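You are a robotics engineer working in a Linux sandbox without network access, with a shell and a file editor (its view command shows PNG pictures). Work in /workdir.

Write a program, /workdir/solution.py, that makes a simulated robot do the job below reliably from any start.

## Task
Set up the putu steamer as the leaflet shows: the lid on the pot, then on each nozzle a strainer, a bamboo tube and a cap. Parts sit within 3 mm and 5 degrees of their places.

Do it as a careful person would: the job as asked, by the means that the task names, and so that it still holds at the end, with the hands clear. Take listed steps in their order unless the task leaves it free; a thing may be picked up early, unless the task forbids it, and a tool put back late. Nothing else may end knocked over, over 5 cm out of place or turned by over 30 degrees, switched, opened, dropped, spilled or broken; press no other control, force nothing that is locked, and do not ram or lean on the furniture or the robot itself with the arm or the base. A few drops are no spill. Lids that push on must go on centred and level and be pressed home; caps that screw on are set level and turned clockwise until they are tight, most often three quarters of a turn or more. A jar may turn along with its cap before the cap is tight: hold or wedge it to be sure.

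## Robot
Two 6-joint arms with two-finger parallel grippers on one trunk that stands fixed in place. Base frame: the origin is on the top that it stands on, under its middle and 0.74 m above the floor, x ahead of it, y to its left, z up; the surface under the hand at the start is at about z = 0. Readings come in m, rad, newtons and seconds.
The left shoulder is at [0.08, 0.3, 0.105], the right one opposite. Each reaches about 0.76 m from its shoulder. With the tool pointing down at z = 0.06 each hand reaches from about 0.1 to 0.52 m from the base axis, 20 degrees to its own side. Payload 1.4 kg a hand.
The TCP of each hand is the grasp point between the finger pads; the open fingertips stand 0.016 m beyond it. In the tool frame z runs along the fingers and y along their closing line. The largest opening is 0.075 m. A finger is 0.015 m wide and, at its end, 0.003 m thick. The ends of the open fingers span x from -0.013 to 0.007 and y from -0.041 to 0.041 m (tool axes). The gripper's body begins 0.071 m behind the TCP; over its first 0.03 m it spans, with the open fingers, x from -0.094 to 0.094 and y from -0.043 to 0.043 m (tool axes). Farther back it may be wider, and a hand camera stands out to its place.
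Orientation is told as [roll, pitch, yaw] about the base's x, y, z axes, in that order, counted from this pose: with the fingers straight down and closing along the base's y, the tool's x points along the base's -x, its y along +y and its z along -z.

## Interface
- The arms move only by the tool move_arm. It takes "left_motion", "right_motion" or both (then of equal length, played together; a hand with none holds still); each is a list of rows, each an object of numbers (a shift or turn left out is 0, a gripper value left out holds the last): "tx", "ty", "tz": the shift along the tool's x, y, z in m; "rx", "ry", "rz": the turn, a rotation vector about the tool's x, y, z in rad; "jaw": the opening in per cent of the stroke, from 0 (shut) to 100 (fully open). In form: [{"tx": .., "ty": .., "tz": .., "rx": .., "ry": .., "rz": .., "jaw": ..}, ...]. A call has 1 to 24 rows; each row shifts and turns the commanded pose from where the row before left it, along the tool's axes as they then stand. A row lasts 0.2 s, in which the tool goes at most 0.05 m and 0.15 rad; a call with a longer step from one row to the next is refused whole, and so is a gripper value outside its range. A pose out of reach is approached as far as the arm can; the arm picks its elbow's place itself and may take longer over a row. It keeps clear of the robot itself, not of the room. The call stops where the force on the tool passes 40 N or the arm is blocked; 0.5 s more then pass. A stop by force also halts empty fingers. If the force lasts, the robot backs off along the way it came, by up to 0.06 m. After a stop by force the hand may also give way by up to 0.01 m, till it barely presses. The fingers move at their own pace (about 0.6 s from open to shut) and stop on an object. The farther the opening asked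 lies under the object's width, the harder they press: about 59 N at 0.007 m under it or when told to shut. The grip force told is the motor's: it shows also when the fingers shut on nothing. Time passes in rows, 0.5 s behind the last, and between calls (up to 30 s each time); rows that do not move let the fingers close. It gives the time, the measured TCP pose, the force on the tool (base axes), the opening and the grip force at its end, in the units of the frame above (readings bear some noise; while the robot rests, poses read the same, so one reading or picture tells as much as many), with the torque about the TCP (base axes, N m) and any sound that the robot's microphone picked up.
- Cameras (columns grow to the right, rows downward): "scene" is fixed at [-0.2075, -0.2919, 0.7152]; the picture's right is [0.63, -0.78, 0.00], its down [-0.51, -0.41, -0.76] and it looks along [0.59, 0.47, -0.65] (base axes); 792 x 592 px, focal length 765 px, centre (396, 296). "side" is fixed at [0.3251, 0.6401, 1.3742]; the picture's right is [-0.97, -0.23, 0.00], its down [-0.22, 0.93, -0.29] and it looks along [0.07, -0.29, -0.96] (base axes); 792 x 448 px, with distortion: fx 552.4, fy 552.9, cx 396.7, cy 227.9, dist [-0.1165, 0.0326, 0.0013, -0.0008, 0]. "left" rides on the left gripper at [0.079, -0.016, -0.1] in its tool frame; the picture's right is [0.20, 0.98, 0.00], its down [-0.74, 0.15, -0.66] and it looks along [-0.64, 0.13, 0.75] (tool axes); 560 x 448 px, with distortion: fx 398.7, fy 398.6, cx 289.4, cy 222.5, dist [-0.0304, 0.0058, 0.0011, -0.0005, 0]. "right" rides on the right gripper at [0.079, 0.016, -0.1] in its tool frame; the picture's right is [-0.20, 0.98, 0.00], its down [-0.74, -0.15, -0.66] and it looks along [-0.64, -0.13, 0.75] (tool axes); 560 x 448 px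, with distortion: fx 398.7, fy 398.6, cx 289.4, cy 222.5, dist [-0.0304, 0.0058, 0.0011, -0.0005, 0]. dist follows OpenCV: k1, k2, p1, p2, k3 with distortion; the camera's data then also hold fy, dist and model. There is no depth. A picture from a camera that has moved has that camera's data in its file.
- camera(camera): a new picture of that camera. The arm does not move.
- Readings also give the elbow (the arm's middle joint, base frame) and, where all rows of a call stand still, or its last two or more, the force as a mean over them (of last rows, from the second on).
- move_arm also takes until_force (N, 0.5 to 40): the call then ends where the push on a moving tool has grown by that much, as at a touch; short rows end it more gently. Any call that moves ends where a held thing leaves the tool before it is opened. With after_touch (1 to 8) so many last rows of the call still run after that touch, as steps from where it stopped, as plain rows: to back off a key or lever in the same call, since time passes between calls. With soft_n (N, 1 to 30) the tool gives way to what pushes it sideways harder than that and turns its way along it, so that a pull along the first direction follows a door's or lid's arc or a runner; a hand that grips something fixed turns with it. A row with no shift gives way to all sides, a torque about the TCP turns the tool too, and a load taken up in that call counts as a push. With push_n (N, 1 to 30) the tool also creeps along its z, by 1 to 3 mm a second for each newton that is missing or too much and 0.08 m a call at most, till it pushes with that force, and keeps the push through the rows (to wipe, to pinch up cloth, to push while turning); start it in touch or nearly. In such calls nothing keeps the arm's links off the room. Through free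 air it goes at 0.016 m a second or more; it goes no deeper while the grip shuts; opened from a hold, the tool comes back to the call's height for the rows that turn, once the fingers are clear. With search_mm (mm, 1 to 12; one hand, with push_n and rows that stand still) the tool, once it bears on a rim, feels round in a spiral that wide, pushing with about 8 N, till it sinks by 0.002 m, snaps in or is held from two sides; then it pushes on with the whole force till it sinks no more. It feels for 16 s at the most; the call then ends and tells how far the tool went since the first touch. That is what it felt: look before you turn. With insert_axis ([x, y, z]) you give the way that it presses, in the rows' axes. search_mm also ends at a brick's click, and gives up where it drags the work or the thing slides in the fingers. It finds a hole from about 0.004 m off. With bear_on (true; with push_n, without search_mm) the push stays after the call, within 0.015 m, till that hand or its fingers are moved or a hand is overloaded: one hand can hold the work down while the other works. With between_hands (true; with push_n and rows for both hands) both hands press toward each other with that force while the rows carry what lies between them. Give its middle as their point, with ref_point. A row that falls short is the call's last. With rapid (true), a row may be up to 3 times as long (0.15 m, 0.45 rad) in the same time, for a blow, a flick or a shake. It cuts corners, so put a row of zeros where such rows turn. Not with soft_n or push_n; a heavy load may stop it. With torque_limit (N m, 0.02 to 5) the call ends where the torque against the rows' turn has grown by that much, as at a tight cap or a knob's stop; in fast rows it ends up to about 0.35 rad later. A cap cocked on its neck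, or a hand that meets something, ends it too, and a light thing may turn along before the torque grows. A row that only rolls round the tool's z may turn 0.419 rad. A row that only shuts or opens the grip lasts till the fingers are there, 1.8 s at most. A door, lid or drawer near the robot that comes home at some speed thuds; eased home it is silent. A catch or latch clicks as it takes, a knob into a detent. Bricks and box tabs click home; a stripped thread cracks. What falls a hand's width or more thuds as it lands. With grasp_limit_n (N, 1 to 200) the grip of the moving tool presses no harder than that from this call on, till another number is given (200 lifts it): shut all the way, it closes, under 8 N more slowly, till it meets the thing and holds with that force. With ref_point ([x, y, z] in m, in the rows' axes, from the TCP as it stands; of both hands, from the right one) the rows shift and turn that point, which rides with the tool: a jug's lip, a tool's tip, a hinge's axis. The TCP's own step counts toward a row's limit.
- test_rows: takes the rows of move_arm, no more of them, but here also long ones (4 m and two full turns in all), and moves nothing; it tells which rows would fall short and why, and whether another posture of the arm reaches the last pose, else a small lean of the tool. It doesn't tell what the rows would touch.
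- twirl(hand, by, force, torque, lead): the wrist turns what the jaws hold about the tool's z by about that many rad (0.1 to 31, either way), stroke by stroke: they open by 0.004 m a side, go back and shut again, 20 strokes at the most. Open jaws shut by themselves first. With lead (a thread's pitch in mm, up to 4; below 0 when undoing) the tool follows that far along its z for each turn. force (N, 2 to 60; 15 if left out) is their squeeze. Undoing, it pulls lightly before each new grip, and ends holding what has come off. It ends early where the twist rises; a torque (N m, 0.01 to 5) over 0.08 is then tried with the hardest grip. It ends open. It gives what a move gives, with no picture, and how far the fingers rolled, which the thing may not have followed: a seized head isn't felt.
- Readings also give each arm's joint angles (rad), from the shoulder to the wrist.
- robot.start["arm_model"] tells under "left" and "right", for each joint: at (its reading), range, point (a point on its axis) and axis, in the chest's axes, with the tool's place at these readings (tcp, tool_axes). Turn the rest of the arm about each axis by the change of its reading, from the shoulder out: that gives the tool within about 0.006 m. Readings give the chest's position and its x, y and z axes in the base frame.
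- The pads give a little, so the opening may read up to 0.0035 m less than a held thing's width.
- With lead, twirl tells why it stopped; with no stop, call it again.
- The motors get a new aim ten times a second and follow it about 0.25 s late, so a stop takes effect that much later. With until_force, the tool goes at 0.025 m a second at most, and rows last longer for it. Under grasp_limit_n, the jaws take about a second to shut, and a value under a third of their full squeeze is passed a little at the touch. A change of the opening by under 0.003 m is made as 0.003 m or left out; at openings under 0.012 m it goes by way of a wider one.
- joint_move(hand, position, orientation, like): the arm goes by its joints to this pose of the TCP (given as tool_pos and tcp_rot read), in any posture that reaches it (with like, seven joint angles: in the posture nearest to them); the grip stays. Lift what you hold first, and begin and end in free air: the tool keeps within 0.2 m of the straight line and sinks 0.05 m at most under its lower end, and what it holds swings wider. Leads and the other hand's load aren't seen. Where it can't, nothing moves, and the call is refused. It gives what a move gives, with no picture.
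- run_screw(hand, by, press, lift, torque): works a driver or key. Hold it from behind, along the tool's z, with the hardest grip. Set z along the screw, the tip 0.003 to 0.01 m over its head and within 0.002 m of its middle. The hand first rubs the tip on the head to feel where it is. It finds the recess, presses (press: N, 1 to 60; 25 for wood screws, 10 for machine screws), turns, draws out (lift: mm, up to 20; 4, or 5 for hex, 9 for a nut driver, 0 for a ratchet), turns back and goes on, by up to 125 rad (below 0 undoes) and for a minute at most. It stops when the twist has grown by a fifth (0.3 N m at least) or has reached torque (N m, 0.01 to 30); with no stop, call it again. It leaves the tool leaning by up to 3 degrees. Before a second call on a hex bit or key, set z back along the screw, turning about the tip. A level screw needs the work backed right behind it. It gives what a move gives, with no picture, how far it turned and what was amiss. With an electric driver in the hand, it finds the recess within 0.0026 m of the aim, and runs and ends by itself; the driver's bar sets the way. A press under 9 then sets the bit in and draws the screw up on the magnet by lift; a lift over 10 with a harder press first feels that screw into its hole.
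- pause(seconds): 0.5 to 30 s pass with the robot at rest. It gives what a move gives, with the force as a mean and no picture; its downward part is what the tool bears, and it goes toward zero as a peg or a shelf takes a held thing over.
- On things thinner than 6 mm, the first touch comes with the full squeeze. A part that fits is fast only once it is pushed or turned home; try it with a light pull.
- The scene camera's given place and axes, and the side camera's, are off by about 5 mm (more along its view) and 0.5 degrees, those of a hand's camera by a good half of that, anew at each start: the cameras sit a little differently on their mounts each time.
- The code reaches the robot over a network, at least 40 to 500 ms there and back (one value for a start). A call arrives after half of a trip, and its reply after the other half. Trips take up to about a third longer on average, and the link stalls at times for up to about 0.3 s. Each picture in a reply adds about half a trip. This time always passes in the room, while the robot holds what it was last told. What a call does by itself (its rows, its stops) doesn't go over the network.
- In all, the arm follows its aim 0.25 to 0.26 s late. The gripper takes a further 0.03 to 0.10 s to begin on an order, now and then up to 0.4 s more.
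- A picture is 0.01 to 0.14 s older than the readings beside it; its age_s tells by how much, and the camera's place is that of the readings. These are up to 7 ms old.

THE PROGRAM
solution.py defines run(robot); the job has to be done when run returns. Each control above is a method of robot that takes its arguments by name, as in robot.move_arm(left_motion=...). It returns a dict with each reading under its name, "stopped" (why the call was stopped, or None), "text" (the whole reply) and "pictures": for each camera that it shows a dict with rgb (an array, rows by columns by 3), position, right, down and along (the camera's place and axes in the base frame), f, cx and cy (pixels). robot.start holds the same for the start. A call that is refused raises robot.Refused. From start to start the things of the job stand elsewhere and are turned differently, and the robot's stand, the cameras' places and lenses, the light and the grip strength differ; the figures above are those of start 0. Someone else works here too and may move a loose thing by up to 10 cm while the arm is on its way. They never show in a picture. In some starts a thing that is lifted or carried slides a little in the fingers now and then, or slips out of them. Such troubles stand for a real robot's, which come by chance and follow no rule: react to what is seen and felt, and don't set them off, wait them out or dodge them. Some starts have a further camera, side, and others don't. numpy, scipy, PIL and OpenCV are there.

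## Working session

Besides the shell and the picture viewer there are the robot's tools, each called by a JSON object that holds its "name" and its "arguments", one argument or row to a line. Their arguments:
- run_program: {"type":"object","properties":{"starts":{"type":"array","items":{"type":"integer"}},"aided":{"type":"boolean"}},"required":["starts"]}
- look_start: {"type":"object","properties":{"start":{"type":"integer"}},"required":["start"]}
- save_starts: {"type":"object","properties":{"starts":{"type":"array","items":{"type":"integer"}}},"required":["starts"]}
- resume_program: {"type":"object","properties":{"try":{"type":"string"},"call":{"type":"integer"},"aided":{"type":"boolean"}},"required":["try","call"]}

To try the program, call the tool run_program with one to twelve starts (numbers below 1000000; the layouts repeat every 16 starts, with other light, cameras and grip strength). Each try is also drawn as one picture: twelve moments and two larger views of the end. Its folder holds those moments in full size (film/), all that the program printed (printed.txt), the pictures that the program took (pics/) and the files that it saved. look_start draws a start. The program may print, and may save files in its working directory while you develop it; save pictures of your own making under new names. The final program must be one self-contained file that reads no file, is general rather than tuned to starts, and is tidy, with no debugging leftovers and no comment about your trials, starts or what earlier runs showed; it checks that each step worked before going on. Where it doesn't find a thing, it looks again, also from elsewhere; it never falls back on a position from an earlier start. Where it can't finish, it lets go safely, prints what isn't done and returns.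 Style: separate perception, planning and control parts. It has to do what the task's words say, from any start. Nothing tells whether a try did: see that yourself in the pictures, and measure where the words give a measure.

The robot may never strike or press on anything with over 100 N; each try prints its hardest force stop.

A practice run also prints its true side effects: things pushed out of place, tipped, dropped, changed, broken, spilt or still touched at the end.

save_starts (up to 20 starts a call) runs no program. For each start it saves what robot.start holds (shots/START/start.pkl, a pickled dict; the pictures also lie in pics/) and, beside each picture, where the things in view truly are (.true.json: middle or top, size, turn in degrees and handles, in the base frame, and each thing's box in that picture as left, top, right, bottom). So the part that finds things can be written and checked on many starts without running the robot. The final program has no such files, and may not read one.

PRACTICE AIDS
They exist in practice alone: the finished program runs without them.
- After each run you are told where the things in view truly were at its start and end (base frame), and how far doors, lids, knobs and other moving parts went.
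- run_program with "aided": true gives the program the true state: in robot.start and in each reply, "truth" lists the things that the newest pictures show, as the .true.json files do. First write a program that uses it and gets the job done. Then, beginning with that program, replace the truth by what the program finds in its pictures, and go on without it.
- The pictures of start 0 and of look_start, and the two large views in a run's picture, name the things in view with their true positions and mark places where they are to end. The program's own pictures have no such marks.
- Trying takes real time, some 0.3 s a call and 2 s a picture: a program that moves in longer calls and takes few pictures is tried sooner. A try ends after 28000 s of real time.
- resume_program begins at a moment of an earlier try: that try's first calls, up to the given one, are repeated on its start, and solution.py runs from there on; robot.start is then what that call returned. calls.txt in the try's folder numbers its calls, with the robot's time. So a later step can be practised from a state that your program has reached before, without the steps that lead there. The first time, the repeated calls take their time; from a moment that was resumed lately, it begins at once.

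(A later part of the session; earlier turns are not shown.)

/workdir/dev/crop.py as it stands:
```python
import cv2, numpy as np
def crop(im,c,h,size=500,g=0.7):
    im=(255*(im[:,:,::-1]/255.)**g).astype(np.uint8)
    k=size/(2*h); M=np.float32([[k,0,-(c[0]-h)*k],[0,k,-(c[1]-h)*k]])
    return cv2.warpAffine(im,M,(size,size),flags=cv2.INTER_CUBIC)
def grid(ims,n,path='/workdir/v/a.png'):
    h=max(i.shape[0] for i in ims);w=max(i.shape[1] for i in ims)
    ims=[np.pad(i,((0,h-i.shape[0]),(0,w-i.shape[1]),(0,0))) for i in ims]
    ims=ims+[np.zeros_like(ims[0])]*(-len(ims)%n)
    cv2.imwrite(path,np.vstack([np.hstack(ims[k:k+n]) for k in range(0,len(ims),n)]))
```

```bash
cd /workdir; ls -R dev | head -50; ls runs; cat dev/src/a_head.py dev/src/b_parts.py
```

```text
dev:
base.py
cal.pkl
crop.py
e1.py
e2.py
e3.py
e4.py
g1.py
g2.py
g3.py
geo.py
h.py
k0.py
lib.py
lid.pkl
show1.py
src
t1.py
t2.py

dev/src:
a_head.py
b_parts.py
d_track.py
002_start0
003_start0
004_start0
005_start0
005_start12
005_start5
"""Sets up a putu steamer: the lid on the pot, then a strainer, a tube and a cap on each nozzle.

Parts of this file: geometry, models of the parts and the arm, perception, planning, control, the job.
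Lengths are in metres, angles in radians; a pose is a 4 x 4 matrix.
"""
import itertools

import cv2
import numpy as np
from scipy.spatial import ConvexHull
from scipy.spatial.transform import Rotation

MM = 0.001
DEG = np.pi / 180


# ======================================================================================================
# Geometry
# ======================================================================================================

def skew(v):
    """Cross-product matrices of one or many vectors."""
    v = np.asarray(v, float)
    m = np.zeros(v.shape + (3,))
    m[..., 2, 1], m[..., 0, 2], m[..., 1, 0] = v[..., 0], v[..., 1], v[..., 2]
    return m - np.swapaxes(m, -1, -2)


def turn(vector):
    """Rotation matrices of one or many rotation vectors."""
    k = skew(vector)
    angle = np.linalg.norm(vector, axis=-1)[..., None, None] + 1e-12
    return np.eye(3) + np.sin(angle) / angle * k + (1 - np.cos(angle)) / angle ** 2 * (k @ k)


def turn_about(axis, angle):
    """Rotation matrices about a coordinate axis (0, 1 or 2) for one or many angles."""
    return turn(np.asarray(angle, float)[..., None] * np.eye(3)[axis])


def pose(position=(0, 0, 0), rotation=np.eye(3)):
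    position, rotation = np.asarray(position, float), np.asarray(rotation, float)
    result = np.zeros(np.broadcast_shapes(position.shape[:-1], rotation.shape[:-2]) + (4, 4))
    result[..., :3, :3], result[..., :3, 3], result[..., 3, 3] = rotation, position, 1
    return result


def inverse(frame):
    return np.linalg.inv(frame)


def carry(frame, points):
    """Points given in a frame, in the frame's parent."""
    return np.asarray(points, float) @ frame[:3, :3].T + frame[:3, 3]


def nudge(step):
    """The pose of a step [turn, shift]."""
    return pose(step[3:], turn(step[:3]))


def step_between(first, second):
    """The step [turn, shift] that leads from one pose to another, in the axes of the first."""
    change = inverse(first) @ second
    return np.r_[Rotation.from_matrix(change[:3, :3]).as_rotvec(), change[:3, 3]]


def shifted(frame, offset):
    """A pose moved along its parent's axes."""
    return pose(offset) @ frame


def raised(frame, height):
    return shifted(frame, np.asarray(height, float)[..., None] * [0, 0, 1])


def standing(position, yaw=0.0):
    return pose(position, turn_about(2, yaw))


def yaw_of(frame):
    return np.arctan2(frame[1, 0] - frame[0, 1], frame[0, 0] + frame[1, 1])


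def unit(vector):
    return vector / (np.linalg.norm(vector, axis=-1, keepdims=True) + 1e-12)


def angle_between(first, second):
    return np.arccos(np.clip(unit(first) @ unit(second), -1, 1))


def aligning(first, second):
    """The shortest rotation that takes one direction to another."""
    return turn(unit(np.cross(first, second)) * angle_between(first, second))


def wrapped(angle, period=2 * np.pi):
    return (angle + period / 2) % period - period / 2


def circle(radius, count, start=0.0):
    angles = start + np.arange(count) * 2 * np.pi / count
    return np.c_[radius * np.cos(angles), radius * np.sin(angles), np.zeros(count)]


def flat_distance(first, second):
    return float(np.hypot(first[0] - second[0], first[1] - second[1]))


# ======================================================================================================
# Models of the parts
# ======================================================================================================

class Shape:
    """A part made of round bodies with upright axes; its origin is the middle of its foot.

    bodies: (x, y, profile) with the profile's (radius, height) from the bottom up, in mm;
    rings: (x, y, radius, height) of the circles that show as edges, in mm;
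    spots: the middles of small dark holes, in mm, which repeat after a turn by `period`.
    """

    def __init__(self, bodies, rings, spots=(), period=None):
        self.cones = MM * np.array([(x, y, *low, *high) for x, y, profile in bodies
                                    for low, high in zip(profile, profile[1:]) if high[1] > low[1]], float)
        self.rings = MM * np.array(rings, float)
        self.spots = MM * np.array(spots, float).reshape(-1, 3)
        self.period = period
        self.radius = self.cones[:, [2, 4]].max()
        self.height = self.cones[:, 5].max()
        self.middle = np.array([0, 0, self.height / 2])

    def outline(self, eye, spacing):
        """Points and tangents of the edges that an eye at this place (in the part's frame) sees."""
        points, tangents = [], []
        for x, y, radius, height in self.rings:
            around = circle(1.0, 2 * int(np.clip(np.pi * radius / spacing, 5, 70)))
            points.append([x, y, height] + radius * around)
            tangents.append(np.cross([0, 0, 1], around))
        for x, y, low_radius, low, high_radius, high in self.cones:
            slope = (high_radius - low_radius) / (high - low)
            reach = (low_radius + slope * (eye[2] - low)) / max(np.hypot(eye[0] - x, eye[1] - y), 1e-6)
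            count = min(int((high - low) / spacing), 20)
            if abs(reach) >= 1 or count == 0:
                continue
            for side in (1, -1):
                out = circle(1.0, 1, np.arctan2(eye[1] - y, eye[0] - x) + side * np.arccos(reach))[0]
                along = slope * out + [0, 0, 1]
                rise = (np.arange(count) + 0.5) / count * (high - low)
                points.append([x, y, low] + low_radius * out + rise[:, None] * along)
                tangents.append(np.tile(unit(along), (count, 1)))
        points, tangents = np.vstack(points), np.vstack(tangents)
        seen = ~self.hides(points, eye)
        return points[seen], tangents[seen]

    def hides(self, points, eye, margin=-0.2 * MM):
        """Which points lie behind the part, grown by a margin, for an eye at this place."""
        x, y, low_radius, low, high_radius, high = self.cones.T
        ray = eye - points
        rise = np.where(np.abs(ray[:, 2:]) < 1e-9, 1e-9, ray[:, 2:])
        ends = (low - margin - points[:, 2:]) / rise, (high + margin - points[:, 2:]) / rise
        first, last = np.clip(np.minimum(*ends), 0, 1), np.clip(np.maximum(*ends), 0, 1)
        slope = (high_radius - low_radius) / (high - low)
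        radius, growth = low_radius + margin + slope * (points[:, 2:] - low), slope * rise
        dx, dy = points[:, :1] - x, points[:, 1:2] - y
        a = ray[:, :1] ** 2 + ray[:, 1:2] ** 2 - growth ** 2
        b = dx * ray[:, :1] + dy * ray[:, 1:2] - radius * growth
        c = dx ** 2 + dy ** 2 - radius ** 2
        nearest = np.clip(-b / np.maximum(a, 1e-12), first, last)
        inside = np.minimum.reduce([(a * s + 2 * b) * s + c for s in (first, nearest, last)]) < 0
        return (inside & (last > first)).any(axis=1)


NOZZLES = circle(62.0, 3)[:, :2]
LID = Shape(
    bodies=[(0, 0, [(97, 0), (97, 8), (104, 8), (104, 11)]),
            (0, 0, [(7.9, 11), (11.9, 19.5), (11.9, 34), (9, 37)])]
    + [(x, y, [(17.4, 11), (17.4, 21), (15.4, 23), (4.9, 23), (4.9, 29), (3, 31.2)]) for x, y in NOZZLES],
    rings=[(0, 0, 104, 11), (0, 0, 104, 8), (0, 0, 7.9, 11), (0, 0, 9, 37)]
    + [(x, y, *ring) for x, y in NOZZLES for ring in ((17.4, 21), (15.4, 23), (2.3, 31.25))],
    period=120 * DEG)
POT = Shape(bodies=[(0, 0, [(100, 0), (100, 75)])], rings=[(0, 0, 100, 75), (0, 0, 98, 75)])
STRAINER = Shape(bodies=[(0, 0, [(16, 0), (16, 11.5), (14.5, 13)])],
                 rings=[(0, 0, 16, 0), (0, 0, 16, 11.5)],
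                 spots=np.vstack([circle(0, 1), circle(5.5, 6), circle(11, 12)]) + [0, 0, 13.1], period=60 * DEG)
TUBE = Shape(bodies=[(0, 0, [(23, 0), (23, 80)])],
             rings=[(0, 0, 23, 0), (0, 0, 23.1, 39.5), (0, 0, 23.1, 41.5), (0, 0, 23, 80), (0, 0, 19.3, 80)])
CAP = Shape(bodies=[(0, 0, [(17.5, 0), (17.5, 8), (23.5, 8), (23.5, 12), (7, 16.5), (8, 20), (8, 28), (6, 30)])],
            rings=[(0, 0, 23.5, 8), (0, 0, 23.5, 12), (0, 0, 8, 28), (0, 0, 6, 30)])
```

```bash
cd /workdir; cat dev/src/d_track.py; cat dev/lib.py dev/base.py dev/h.py
```

```text
# ======================================================================================================
# Perception: pictures, and fitting a model to one
# ======================================================================================================

class Picture:
    """One camera picture, with the camera's lens and its pose as reported."""

    def __init__(self, data):
        self.rgb = np.asarray(data["rgb"], np.float32)
        self.height, self.width = self.rgb.shape[:2]
        axes = np.c_[data["right"], data["down"], data["along"]]
        self.reported = pose(data["position"], Rotation.from_matrix(axes).as_matrix())
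        self.focal = np.array([data["f"], data.get("fy") or data["f"]], float)
        self.centre = np.array([data["cx"], data["cy"]], float)
        self.distortion = np.zeros(5) if data.get("dist") is None else np.asarray(data["dist"], float)
        self.smooth = cv2.GaussianBlur(self.rgb, (0, 0), 0.8)
        self.slopes = colour_slopes(self.smooth)
        self.grain = max(float(np.percentile(np.sqrt(self.slopes[..., 2]), 35)), 0.4)
        self.directions = edge_directions(self.slopes, 5 * self.grain)

    def project(self, points):
        """Pixels of points in the camera's frame; points that are far out of view get negative ones."""
        depth = np.maximum(points[..., 2], 1e-3)
        x, y = points[..., 0] / depth, points[..., 1] / depth
        k1, k2, p1, p2, k3 = self.distortion
        r2 = np.minimum(x * x + y * y, 2.0)
        gain = 1 + r2 * (k1 + r2 * (k2 + r2 * k3))
        bent = np.stack([x * gain + 2 * p1 * x * y + p2 * (r2 + 2 * x * x),
                         y * gain + 2 * p2 * x * y + p1 * (r2 + 2 * y * y)], axis=-1)
        return np.where(r2[..., None] < 2.0, bent * self.focal + self.centre, -1000.0)

    def contains(self, pixels, border=2):
        return ((pixels >= border) & (pixels < [self.width - 1 - border, self.height - 1 - border])).all(axis=-1)

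    def flow(self, frame, points):
        """How the pixels of a part's points change with a step of the part: points by 2 by 6."""
        seen = carry(frame, points)
        pixels = self.project(seen)
        lens = np.stack([self.project(seen + 1e-5 * axis) - pixels for axis in np.eye(3)], axis=-1) / 1e-5
        motion = np.concatenate([-skew(points), np.broadcast_to(np.eye(3), (len(points), 3, 3))], axis=2)
        return pixels, lens @ frame[:3, :3] @ motion


def sample(image, pixels):
    """An image's values at a two-dimensional array of pixels."""
    pixels = np.asarray(pixels, np.float32)
    return cv2.remap(image, pixels[..., 0], pixels[..., 1], cv2.INTER_LINEAR, borderMode=cv2.BORDER_CONSTANT)


def colour_slopes(image):
    """Per pixel, the squared colour gradient: its two double-angle parts and its size."""
    gx, gy = (cv2.Sobel(image, cv2.CV_32F, *order, scale=1 / 8) for order in ((1, 0), (0, 1)))
    xx, yy, xy = (gx * gx).sum(axis=2), (gy * gy).sum(axis=2), (gx * gy).sum(axis=2)
    return np.dstack([xx - yy, 2 * xy, xx + yy])


def edge_directions(slopes, level):
    """Double-angle vectors across the edges, of length 1 where an edge is well above the level."""
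    return slopes[..., :2] / (slopes[..., 2:] + np.float32(level ** 2))


def doubled(normals):
    return np.stack([normals[..., 0] ** 2 - normals[..., 1] ** 2, 2 * normals[..., 0] * normals[..., 1]], axis=-1)


class Fit:
    """A model's pose in a camera's frame, what the picture tells of it, and how well it bears it out."""

    def __init__(self, frame, information, support, count, spots=0):
        self.frame, self.information = frame, information
        self.support, self.count, self.spots = support, count, spots

    @property
    def merit(self):
        return self.support * self.count / (self.count + 30) + 0.02 * self.spots


class Tracker:
    """Fits a model's outline to the edges in one picture. `hidden` tells which points in the camera's
    frame other things cover."""

    def __init__(self, picture, model, hidden=None):
        self.picture, self.model = picture, model
        self.hidden = hidden or (lambda points: np.zeros(len(points), bool))

    def outline(self, frame, spacing):
        """The outline's points in view, their pixels, their normals and the motion along those."""
        distance = np.linalg.norm(carry(frame, self.model.middle))
        points, tangents = self.model.outline(inverse(frame)[:3, 3], spacing * distance / self.picture.focal[0])
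        pixels, flow = self.picture.flow(frame, points)
        along = unit(np.einsum("nij,nj->ni", flow[:, :, 3:], tangents))
        normals = np.c_[along[:, 1], -along[:, 0]]
        seen = self.picture.contains(pixels) & ~self.hidden(carry(frame, points))
        return pixels[seen], normals[seen], np.einsum("ni,nij->nj", normals, flow)[seen]

    def search(self, guesses, reach, keep=3):
        """The best few of the guesses, each slid across the picture by up to `reach` pixels."""
        reach = int(reach)
        field = cv2.GaussianBlur(self.picture.directions, (0, 0), 1.0)
        field = np.pad(field, ((reach, reach), (reach, reach), (0, 0)))
        size = 2 * reach + 1
        found = []
        for frame in guesses:
            pixels, normals, _ = self.outline(frame, 6)
            if len(pixels) < 10:
                continue
            total = np.zeros((size, size), np.float32)
            for (u, v), across in zip(np.rint(pixels).astype(int), doubled(normals).astype(np.float32)):
                total += field[v:v + size, u:u + size] @ across
            row, column = np.unravel_index(total.argmax(), total.shape)
            middle = carry(frame, self.model.middle)
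            slid = middle + np.r_[(np.array([column, row]) - reach) / self.picture.focal * middle[2], 0]
            found.append((total.max() / (len(pixels) + 15), pose(rotation=aligning(middle, slid)) @ frame))
        return [frame for _, frame in sorted(found, key=lambda entry: -entry[0])[:keep]]

    def edges(self, pixels, normals, width):
        """Along each normal, the offsets and strengths (0 to 1) of the edges that run with the outline."""
        offsets = np.arange(-width, width + 0.1, 0.5)
        slopes = sample(self.picture.slopes, pixels[:, None] + offsets[:, None] * normals[:, None])
        size = np.sqrt(np.maximum(np.einsum("nsk,nk->ns", slopes[..., :2], doubled(normals)), 0))
        before, here, after = size[:, :-2], size[:, 1:-1], size[:, 2:]
        peak = (here >= before) & (here > after)
        places = offsets[1:-1] + 0.25 * (before - after) / np.minimum(before - 2 * here + after, -1e-6)
        return np.where(peak, places, 0), peak * here ** 3 / (here ** 3 + (3.5 * self.picture.grain) ** 3)

    def refine(self, frame, expected, doubt, spots=None, rounds=((6, 2.0), (4, 1.2), (3, 0.7))):
        """Pulls the outline onto the edges; `doubt` is the spread of a step away from the expected pose."""
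        prior = np.diag(1 / np.square(doubt))
        for width, blur in rounds:
            pixels, normals, motion = self.outline(frame, 3)
            if len(pixels) < 12:
                return Fit(frame, np.zeros((6, 6)), 0.0, 0)
            places, strengths = self.edges(pixels, normals, width)
            away = step_between(expected, frame)
            held_matrix, held_pull = prior, -prior @ away
            if spots is not None:
                centres, flow = self.picture.flow(frame, spots[0])
                flow, miss = flow.reshape(-1, 6) / 0.15, (spots[1] - centres).ravel() / 0.15
                held_matrix, held_pull = held_matrix + flow.T @ flow, held_pull + flow.T @ miss
            step = np.zeros(6)
            for spread in blur * np.array([1.4, 1.2, 1, 0.9, 0.8, 0.7]):
                likely = strengths * np.exp(-0.5 * ((places - (motion @ step)[:, None]) / spread) ** 2)
                share = likely / (likely.sum(axis=1, keepdims=True) + 0.15)
                weight = (strengths * share).sum(axis=1) / (spread + 0.3) ** 2
                target = (share * places).sum(axis=1) / (share.sum(axis=1) + 1e-9)
                matrix = motion.T @ (weight[:, None] * motion) + held_matrix
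                step = np.linalg.solve(matrix, motion.T @ (weight * target) + held_pull)
            frame = frame @ nudge(step)
        close = np.abs(places - (motion @ step)[:, None]) < 0.9
        support = float((strengths * close).max(axis=1).mean())
        return Fit(frame, matrix - prior, support, len(pixels), 0 if spots is None else len(spots[0]))

    def match_spots(self, frame):
        """The model turned and slid onto its pattern of dark holes: the pose and the pairs, or None."""
        picture, spots = self.picture, self.model.spots
        middle = carry(frame, spots[0])
        radius = self.model.radius * picture.focal[0] / middle[2]
        centre = picture.project(middle)
        if radius < 20 or not picture.contains(centre):
            return None
        blobs = dark_blobs(picture.rgb[..., 0], centre, 1.3 * radius, 0.035 * radius)
        if len(blobs) < 9:
            return None
        best = (0, None)
        shifts = blobs[np.linalg.norm(blobs - centre, axis=1) < 0.3 * radius] - centre
        for yaw, shift in itertools.product(np.arange(0, self.model.period, 4 * DEG), shifts):
            turned = frame @ standing([0, 0, 0], yaw)
            pixels = picture.project(carry(turned, spots)) + shift
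            gaps = np.linalg.norm(pixels[:, None] - blobs, axis=2)
            score = np.exp(-0.5 * (gaps.min(axis=1) / (0.045 * radius)) ** 2).sum()
            if score > best[0]:
                best = (score, turned, gaps.argmin(axis=1), gaps.min(axis=1) < 0.09 * radius)
        if best[0] < 7:
            return None
        _, frame, partner, good = best
        damping = np.diag(1 / np.square([0.1, 0.1, 1, 0.02, 0.02, 0.02]))
        for limit in (0.06 * radius, 0.035 * radius, 0.7):
            pixels, flow = picture.flow(frame, spots[good])
            flow = flow.reshape(-1, 6)
            miss = (blobs[partner[good]] - pixels).ravel()
            frame = frame @ nudge(np.linalg.solve(flow.T @ flow + 0.1 * damping, flow.T @ miss))
            gaps = np.linalg.norm(picture.project(carry(frame, spots))[:, None] - blobs, axis=2)
            partner, good = gaps.argmin(axis=1), gaps.min(axis=1) < limit
            if good.sum() < 10:
                return None
        return frame, (spots[good], blobs[partner[good]])

    def fit(self, expected, doubt, reach=12, depths=(1.0,), tilts=(0.0,), yaws=(0.0,)):
        """The best fit near an expected pose, tried at several distances, tilts and turns."""
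        middle = carry(expected, self.model.middle)
        guesses = [pose(middle * depth, turn_about(0, tilt)) @ pose(-middle) @ expected @ standing([0, 0, 0], yaw)
                   for depth, tilt, yaw in itertools.product(depths, tilts, yaws)]
        best = Fit(expected, np.zeros((6, 6)), 0.0, 0)
        for frame in self.search(guesses, reach):
            fit = self.refine(frame, expected @ standing([0, 0, 0], step_between(expected, frame)[2]), doubt)
            matched = self.match_spots(fit.frame) if len(self.model.spots) else None
            if matched:
                frame, spots = matched
                about = expected @ standing([0, 0, 0], step_between(expected, frame)[2])
                fit = self.refine(frame, about, doubt, spots, rounds=((3, 1.0), (3, 0.7)))
            if fit.merit > best.merit:
                best = fit
        return best


def dark_blobs(channel, centre, reach, size):
    """The middles of small dark blobs around a pixel."""
    left, top = np.maximum(np.rint(centre - reach).astype(int), 0)
    patch = np.log(channel[top:int(centre[1] + reach) + 1, left:int(centre[0] + reach) + 1] + 10)
    smooth = cv2.GaussianBlur(patch, (0, 0), max(0.7 * size, 0.7))
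    kernel = cv2.getStructuringElement(cv2.MORPH_ELLIPSE, (2 * int(2.5 * size) + 3,) * 2)
    depth = cv2.morphologyEx(smooth, cv2.MORPH_BLACKHAT, kernel)
    peaks = (depth >= cv2.dilate(depth, np.ones((5, 5), np.uint8))) & (depth > 0.07)
    half = int(1.8 * size + 1.5)
    across, down = np.meshgrid(*[np.arange(-half, half + 1)] * 2)
    blobs = []
    for row, column in np.argwhere(peaks[half:-half, half:-half]) + half:
        window = depth[row - half:row + half + 1, column - half:column + half + 1] - 0.45 * depth[row, column]
        labels = cv2.connectedComponents((window > 0).astype(np.uint8), connectivity=4)[1]
        weight = window * (labels == labels[half, half])
        blobs.append([left + column + (weight * across).sum() / weight.sum(),
                      top + row + (weight * down).sum() / weight.sum()])
    return np.array(blobs).reshape(-1, 2)
import glob, pickle, os, sys, time
for f in sorted(glob.glob('/workdir/dev/src/*.py')): exec(compile(open(f).read(),f,'exec'))
from crop import crop, grid
from base import fk, ik, IDX
np.set_printoptions(precision=4,suppress=True,linewidth=170)
def loadlog(run): return pickle.load(open(f'/workdir/runs/{run}/log.pkl','rb'))
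def overlay(pic,items,size=400,full=False,text=''):
    U=[pic.project(carry(fr,np.vstack([m.outline(inverse(fr)[:3,3],np.linalg.norm(fr[:3,3])/pic.focal[0]*4)[0],m.spots]))) for m,fr in items]
    U=np.vstack(U) if U else np.zeros((0,2)); U=U[pic.contains(U,0)]
    if full or not len(U): c=np.array([pic.width,pic.height])/2; h=pic.width/2
    else: c=(U.min(0)+U.max(0))/2; h=(U.max(0)-U.min(0)).max()/2+8
    im=crop(pic.rgb,c,h,size)
    for u in (U-c+h)*size/(2*h): cv2.circle(im,tuple(int(round(x*16)) for x in u),14,(0,0,255),-1,cv2.LINE_AA,4)
    cv2.putText(im,text,(3,14),0,.45,(255,255,255),1,cv2.LINE_AA); return im
import numpy as np, pickle, time, os, sys
from scipy.spatial.transform import Rotation as Rot
np.set_printoptions(precision=4,suppress=True,linewidth=170)
DOWN=np.diag([-1.,1,-1])
def rv(v): return Rot.from_rotvec(v).as_matrix()
def logr(R): return Rot.from_matrix(R).as_rotvec()
def rpy2R(r): return Rot.from_euler('xyz',r).as_matrix()@DOWN
def R2rpy(R): return Rot.from_matrix(R@DOWN).as_euler('xyz')
def toolR(head,tilt,lean=0): return rv([0,0,head])@rv([0,-tilt,0])@rv([lean,0,0])@DOWN
IDX=[0,1,3,4,5,6]
def fk(q,side='left',frames=False):
    s=1 if side=='left' else -1
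    P=np.array([[.06,0,0],[.08,0,0],[.08,0,.264],[.02,0,.509],[.02,0,.583],[.02,0,.583]])+[0,.3*s,.105]
    A=np.array([[0,0,-s],[0,1,0],[0,1,0],[0,1,0],[-s,0,0],[0,0,-s]],float)
    d=np.array(q,float)-[0,0,0,0,np.pi/2,0]
    R=np.eye(3);t=np.zeros(3);fr=[]
    for i in range(6):
        fr.append((R@P[i]+t,R@A[i]))
        r=rv(A[i]*d[i]); t=t+R@(P[i]-r@P[i]); R=R@r
    p=R@np.array([.064,.3*s,.7493+.105])+t
    return (p,R,fr) if frames else (p,R)
def ik(p,R,side='left'):
    s=1 if side=='left' else -1
    W=p-R@[.044,0,.1663]-[.06,.3*s,.105]
    az=np.arctan2(W[1],W[0]); L=rv([0,0,-az])@R; z=L[:,2]
    yaw=np.arcsin(z[1]); pitch=np.arctan2(z[0],z[2])%(2*np.pi)
    r=np.hypot(W[0],W[1])-.02-.074*np.sin(pitch); h=W[2]-.074*np.cos(pitch)
    a,b=.264,np.hypot(.06,.245); c=(r*r+h*h-a*a-b*b)/(2*a*b)
    if abs(c)>1: return None
    e=np.arccos(c); q2=np.arctan2(r,h)-np.arctan2(b*np.sin(e),a+b*np.cos(e)); q3=e+np.arctan2(.06,.245)
    M=(rv([0,pitch,0])@rv([-yaw,0,0])).T@L; roll=np.arctan2(M[1,0],M[0,0])
    return np.array([-s*az,q2,q3,pitch-q2-q3,np.pi/2+s*yaw,-s*roll])
LO=np.array([-2.583,-1.536,.035,-1.536,.035,-2.059]);HI=np.array([3.019,2.059,3.054,1.536,3.107,2.059])
def project(pic,X):
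    X=np.asarray(X,float); d=X-pic['position']
    z=d@pic['along']; x=d@pic['right']/z; y=d@pic['down']/z
    if pic.get('dist') is not None:
        k1,k2,p1,p2,k3=pic['dist']; r2=x*x+y*y; g=1+r2*(k1+r2*(k2+r2*k3))
        x,y=x*g+2*p1*x*y+p2*(r2+2*x*x),y*g+p1*(r2+2*y*y)+2*p2*x*y
    return np.stack([pic['f']*x+pic['cx'],pic.get('fy',pic['f'])*y+pic['cy']],-1)
class H:
    def __init__(s,robot): s.r=robot; s.log=[]; s.cmd={}; s.last=robot.start; s.off={'left':np.zeros(6),'right':np.zeros(6)}; s.log.append(('start',robot.start,{}))
    def rec(s,tag,r,side='left',**k):
        s.log.append((tag,r,dict(k,side=side)))
        if 'time_s' in r:
            s.last=r; print(tag,r['time_s'],r[side+'_tool_pos'],r[side+'_tcp_rot'],r[side+'_wrist_force'],r[side+'_finger_gap'],r[side+'_grasp_force'],r['stopped'])
        return r
    def aim(s,p,R,side):
        q=ik(np.array(p,float),R,side)
        if q is None: raise RuntimeError('no ik %s'%p)
        q=q-s.off[side]
        if (q<LO).any() or (q>HI).any(): print('LIMIT',q)
        return q
    def jm(s,tag,p,head,tilt,side='left',lean=0):
        q=s.aim(p,toolR(*np.radians([head,tilt,lean])),side); p,R=fk(q,side)
        try: r=s.r.joint_move(hand=side,position=[float(x) for x in p],orientation=[float(x) for x in R2rpy(R)],like=[float(x) for x in np.insert(q,2,0)])
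        except s.r.Refused as e: print(tag,'refused',e); return None
        s.cmd[side]=(p,R); return s.rec(tag,r,side,q=q)
    def lin(s,tag,p,head,tilt,side='left',step=.02,jaw=None,lean=0,**k):
        q=s.aim(p,toolR(*np.radians([head,tilt,lean])),side); p,R=fk(q,side); p0,R0=s.cmd[side]
        w=logr(R0.T@R); n=int(min(24,max(1,np.ceil(np.linalg.norm(p-p0)/step),np.ceil(np.linalg.norm(w)/.1)))); rows=[]
        for i in range(n):
            d=(R0@rv(w*i/n)).T@(p-p0)/n; rows.append(dict(zip(('tx','ty','tz','rx','ry','rz'),map(float,np.r_[d,w/n]))))
        if jaw is not None: rows[0]['jaw']=jaw
        r=s.r.move_arm(**{side+'_motion':rows},**k); s.cmd[side]=(p,R)
        if r['stopped']: s.cmd[side]=(np.array(r[side+'_tool_pos']),rpy2R(r[side+'_tcp_rot'])); print(r['text'].split('left_tool_pos')[0])
        return s.rec(tag,r,side,q=q)
    def jaw(s,v,side='left',**k): return s.rec('jaw%g'%v,s.r.move_arm(**{side+'_motion':[{'jaw':v}]},**k),side)
    def cam(s,tag,c='left',show=None):
        r=s.rec(tag,s.r.camera(camera=c),c,read=s.last)
        if show: print('   truth',[(t['centre'],t['tilt']) for t in r.get('truth',[]) if show in t['name']])
    def save(s): pickle.dump(s.log,open('log.pkl','wb'))
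```

```bash
cd /workdir; cat dev/t2.py; cat dev/t1.py; cat dev/crop.py; cat shots/0/pics/000_scene.true.json | head -c 3500; ls shots/0/pics
```

```text
from lib import *
from scipy.optimize import least_squares
out=pickle.load(open('cal.pkl','rb'))
def chain(q):
    p,R,fr=fk(q,'left',True); return p,R,fr
def grav(q):
    p,R,fr=chain(q); 
    # crude masses: upper arm, forearm, wrist, gripper
    pts=[((fr[1][0]+fr[2][0])/2,1.2,1),((fr[2][0]+fr[3][0])/2,.9,2),(fr[3][0],.4,3),(p+R@[-.044,0,-.16],.4,4),(p+R@[-.04,0,-.09],.6,5)]
    return np.array([sum(np.cross(c-fr[j][0],[0,0,-9.81*m])@fr[j][1] for c,m,k in pts if k>=j) for j in range(6)])
for st,D in out.items():
    D=[d for d in D[:23] if d['sup']>.55]
    for name in ('off','off+mount','off+mount+sag','off+mount+gain','off+mount+sag+gain','off+mount+sag+sin','all+base'):
        def f(x):
            r=[]
            for d in D:
                q=d['q']; p,R,_=chain(q); mount=inverse(pose(p,R))@d['rep']
                dq=x[:6].copy()
                if 'sag' in name or 'all' in name: dq+=x[15:21]*grav(q)
                if 'gain' in name or 'all' in name: dq+=x[21:27]*(q-[0,.3,1.4,.9,1.57,0])
                if 'sin' in name: dq+=x[21:27]*np.sin(q)+x[27:33]*np.cos(q)
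                p,R,_=chain(q+dq); cam=pose(p,R)@mount@nudge(x[6:12]*('mount' in name or 'all' in name))
                if 'base' in name: cam=pose([.06,.3,0])@nudge(x[27:33])@pose([-.06,-.3,0])@cam
                true=d['L']@standing([x[12],x[13],0],x[14])@inverse(d['fit'])
                e=step_between(inverse(d['fit'])@np.eye(4),inverse(d['L']@standing([x[12],x[13],0],x[14]))@cam)
                o=step_between(d['fit'],inverse(cam)@d['L']@standing([x[12],x[13],0],x[14])); R=d['L'][:3,:3]
                r+=list(R@o[:3]/DEG*5)+list(R@o[3:]*1e3)
            return np.r_[r,x[:6]/.05,x[6:9]/.005,x[9:12]/.003,x[12:14]/.0004,x[14]/.006,x[15:21]/.02,x[21:33]/.05]
        s=least_squares(f,np.zeros(33)); E=s.fun[:6*len(D)].reshape(-1,6); x=s.x
        print(st,len(D),name,'rms deg',(E[:,:3].std(0)/5).round(2),'mm',E[:,3:].std(0).round(2))
        if name in('off+mount+sag','off+mount+sag+gain'): print('    off',(x[:6]/DEG).round(2),'mount',(x[6:9]/DEG).round(2),(x[9:12]*1e3).round(1),'sag',(x[15:21]/DEG).round(2),'gain',x[21:27].round(3))
print(grav(np.array([0,.5,1.2,.9,1.57,0])))
from lib import *
from geo import fmask
M=fmask(); M=cv2.dilate(M,np.ones((9,9),np.uint8))
out={}
for st in (0,5,12):
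    log=loadlog(f'005_start{st}'); D=[]; t0=time.time()
    lid=[t for t in log[0][1]['truth'] if t['name']=='nozzle lid'][0]; L=standing([*lid['centre'][:2],0],(lid['yaw']+90)*DEG)
    for tag,r,k in log[1:]:
        if 'read' not in k: continue
        pic=Picture(r['pictures']['left'])
        def hid(P):
            u=pic.project(P); return M[np.clip(u[:,1],0,447).astype(int),np.clip(u[:,0],0,559).astype(int)]>0
        tr=Tracker(pic,LID,hid)
        f=tr.fit(inverse(pic.reported)@L,[.1,.1,.1,.05,.05,.05],reach=45,depths=(.94,.97,1,1.03,1.06),tilts=(-.03,0,.03))
        f=tr.refine(f.frame,f.frame,[.1,.1,.1,.05,.05,.05])
        D.append(dict(tag=tag,q=np.array(k['read']['left_joint angles'])[IDX],rep=pic.reported,fit=f.frame,info=f.information,sup=f.support,n=f.count,L=L,force=k['read']['left_wrist_force']))
    print(st,time.time()-t0,[round(d['sup'],2) for d in D]); out[st]=D
    for d in D[22:]:
        true=d['L']@inverse(d['fit']); e=step_between(d['rep'],true); R=d['rep'][:3,:3]
        print(d['tag'],(R@e[:3]/DEG).round(2),(R@e[3:]*1e3).round(1))
pickle.dump(out,open('cal.pkl','wb'))
import cv2, numpy as np
def crop(im,c,h,size=500,g=0.7):
    im=(255*(im[:,:,::-1]/255.)**g).astype(np.uint8)
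    k=size/(2*h); M=np.float32([[k,0,-(c[0]-h)*k],[0,k,-(c[1]-h)*k]])
    return cv2.warpAffine(im,M,(size,size),flags=cv2.INTER_CUBIC)
def grid(ims,n,path='/workdir/v/a.png'):
    h=max(i.shape[0] for i in ims);w=max(i.shape[1] for i in ims)
    ims=[np.pad(i,((0,h-i.shape[0]),(0,w-i.shape[1]),(0,0))) for i in ims]
    ims=ims+[np.zeros_like(ims[0])]*(-len(ims)%n)
    cv2.imwrite(path,np.vstack([np.hstack(ims[k:k+n]) for k in range(0,len(ims),n)]))
{"time_s": 0.0, "things": [{"name": "putu pot", "centre": [0.366, 0.125, 0.038], "size": [0.2, 0.2, 0.075], "yaw": -50.0, "tilt": 0, "foot_top_z": [0.0, 0.075], "box": [337, 259, 497, 406]}, {"name": "nozzle lid", "centre": [0.602, 0.298, 0.019], "size": [0.208, 0.208, 0.037], "yaw": -137.0, "tilt": 0, "foot_top_z": [0.0, 0.037], "box": [362, 180, 485, 257]}, {"name": "brass strainer", "centre": [0.419, 0.329, 0.007], "size": [0.032, 0.032, 0.013], "yaw": -87.0, "tilt": 0, "foot_top_z": [0.0, 0.013], "box": [316, 256, 339, 276]}, {"name": "bamboo tube", "centre": [0.281, 0.294, 0.04], "size": [0.046, 0.046, 0.08], "yaw": 68.0, "tilt": 0, "foot_top_z": [0.0, 0.08], "box": [255, 273, 295, 341]}, {"name": "wooden cap", "centre": [0.199, 0.242, 0.015], "size": [0.047, 0.047, 0.03], "yaw": 131.0, "tilt": 0, "foot_top_z": [0.0, 0.03], "box": [242, 362, 280, 392]}, {"name": "brass strainer", "centre": [0.443, 0.421, 0.007], "size": [0.032, 0.032, 0.013], "yaw": 110.0, "tilt": 0, "foot_top_z": [0.0, 0.013], "box": [283, 226, 305, 245]}, {"name": "bamboo tube", "centre": [0.457, -0.025, 0.04], "size": [0.046, 0.046, 0.08], "yaw": 98.0, "tilt": 0, "foot_top_z": [0.0, 0.08], "box": [532, 306, 578, 377]}, {"name": "wooden cap", "centre": [0.352, -0.198, 0.015], "size": [0.047, 0.047, 0.03], "yaw": 115.0, "tilt": 0, "foot_top_z": [0.0, 0.03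], "box": [618, 463, 663, 501]}, {"name": "brass strainer", "centre": [0.547, 0.448, 0.007], "size": [0.032, 0.032, 0.013], "yaw": 150.0, "tilt": 0, "foot_top_z": [0.0, 0.013], "box": [321, 191, 337, 209]}, {"name": "bamboo tube", "centre": [0.171, -0.041, 0.04], "size": [0.046, 0.046, 0.08], "yaw": -98.0, "tilt": 0, "foot_top_z": [0.0, 0.08], "box": [407, 458, 454, 541]}, {"name": "wooden cap", "centre": [0.237, -0.108, 0.015], "size": [0.047, 0.047, 0.03], "yaw": -82.0, "tilt": 0, "foot_top_z": [0.0, 0.03], "box": [493, 488, 538, 528]}, {"name": "steamer leaflet", "centre": [0.647, -0.081, 0.133], "size": [0.42, 0.193, 0.265], "yaw": -139.0, "tilt": 0, "foot_top_z": [0.0, 0.265], "box": [556, 63, 792, 424]}]}000_left.json
000_left.png
000_left.true.json
000_right.json
000_right.png
000_right.true.json
000_scene.json
000_scene.png
000_scene.true.json
000_side.json
000_side.png
000_side.true.json
```

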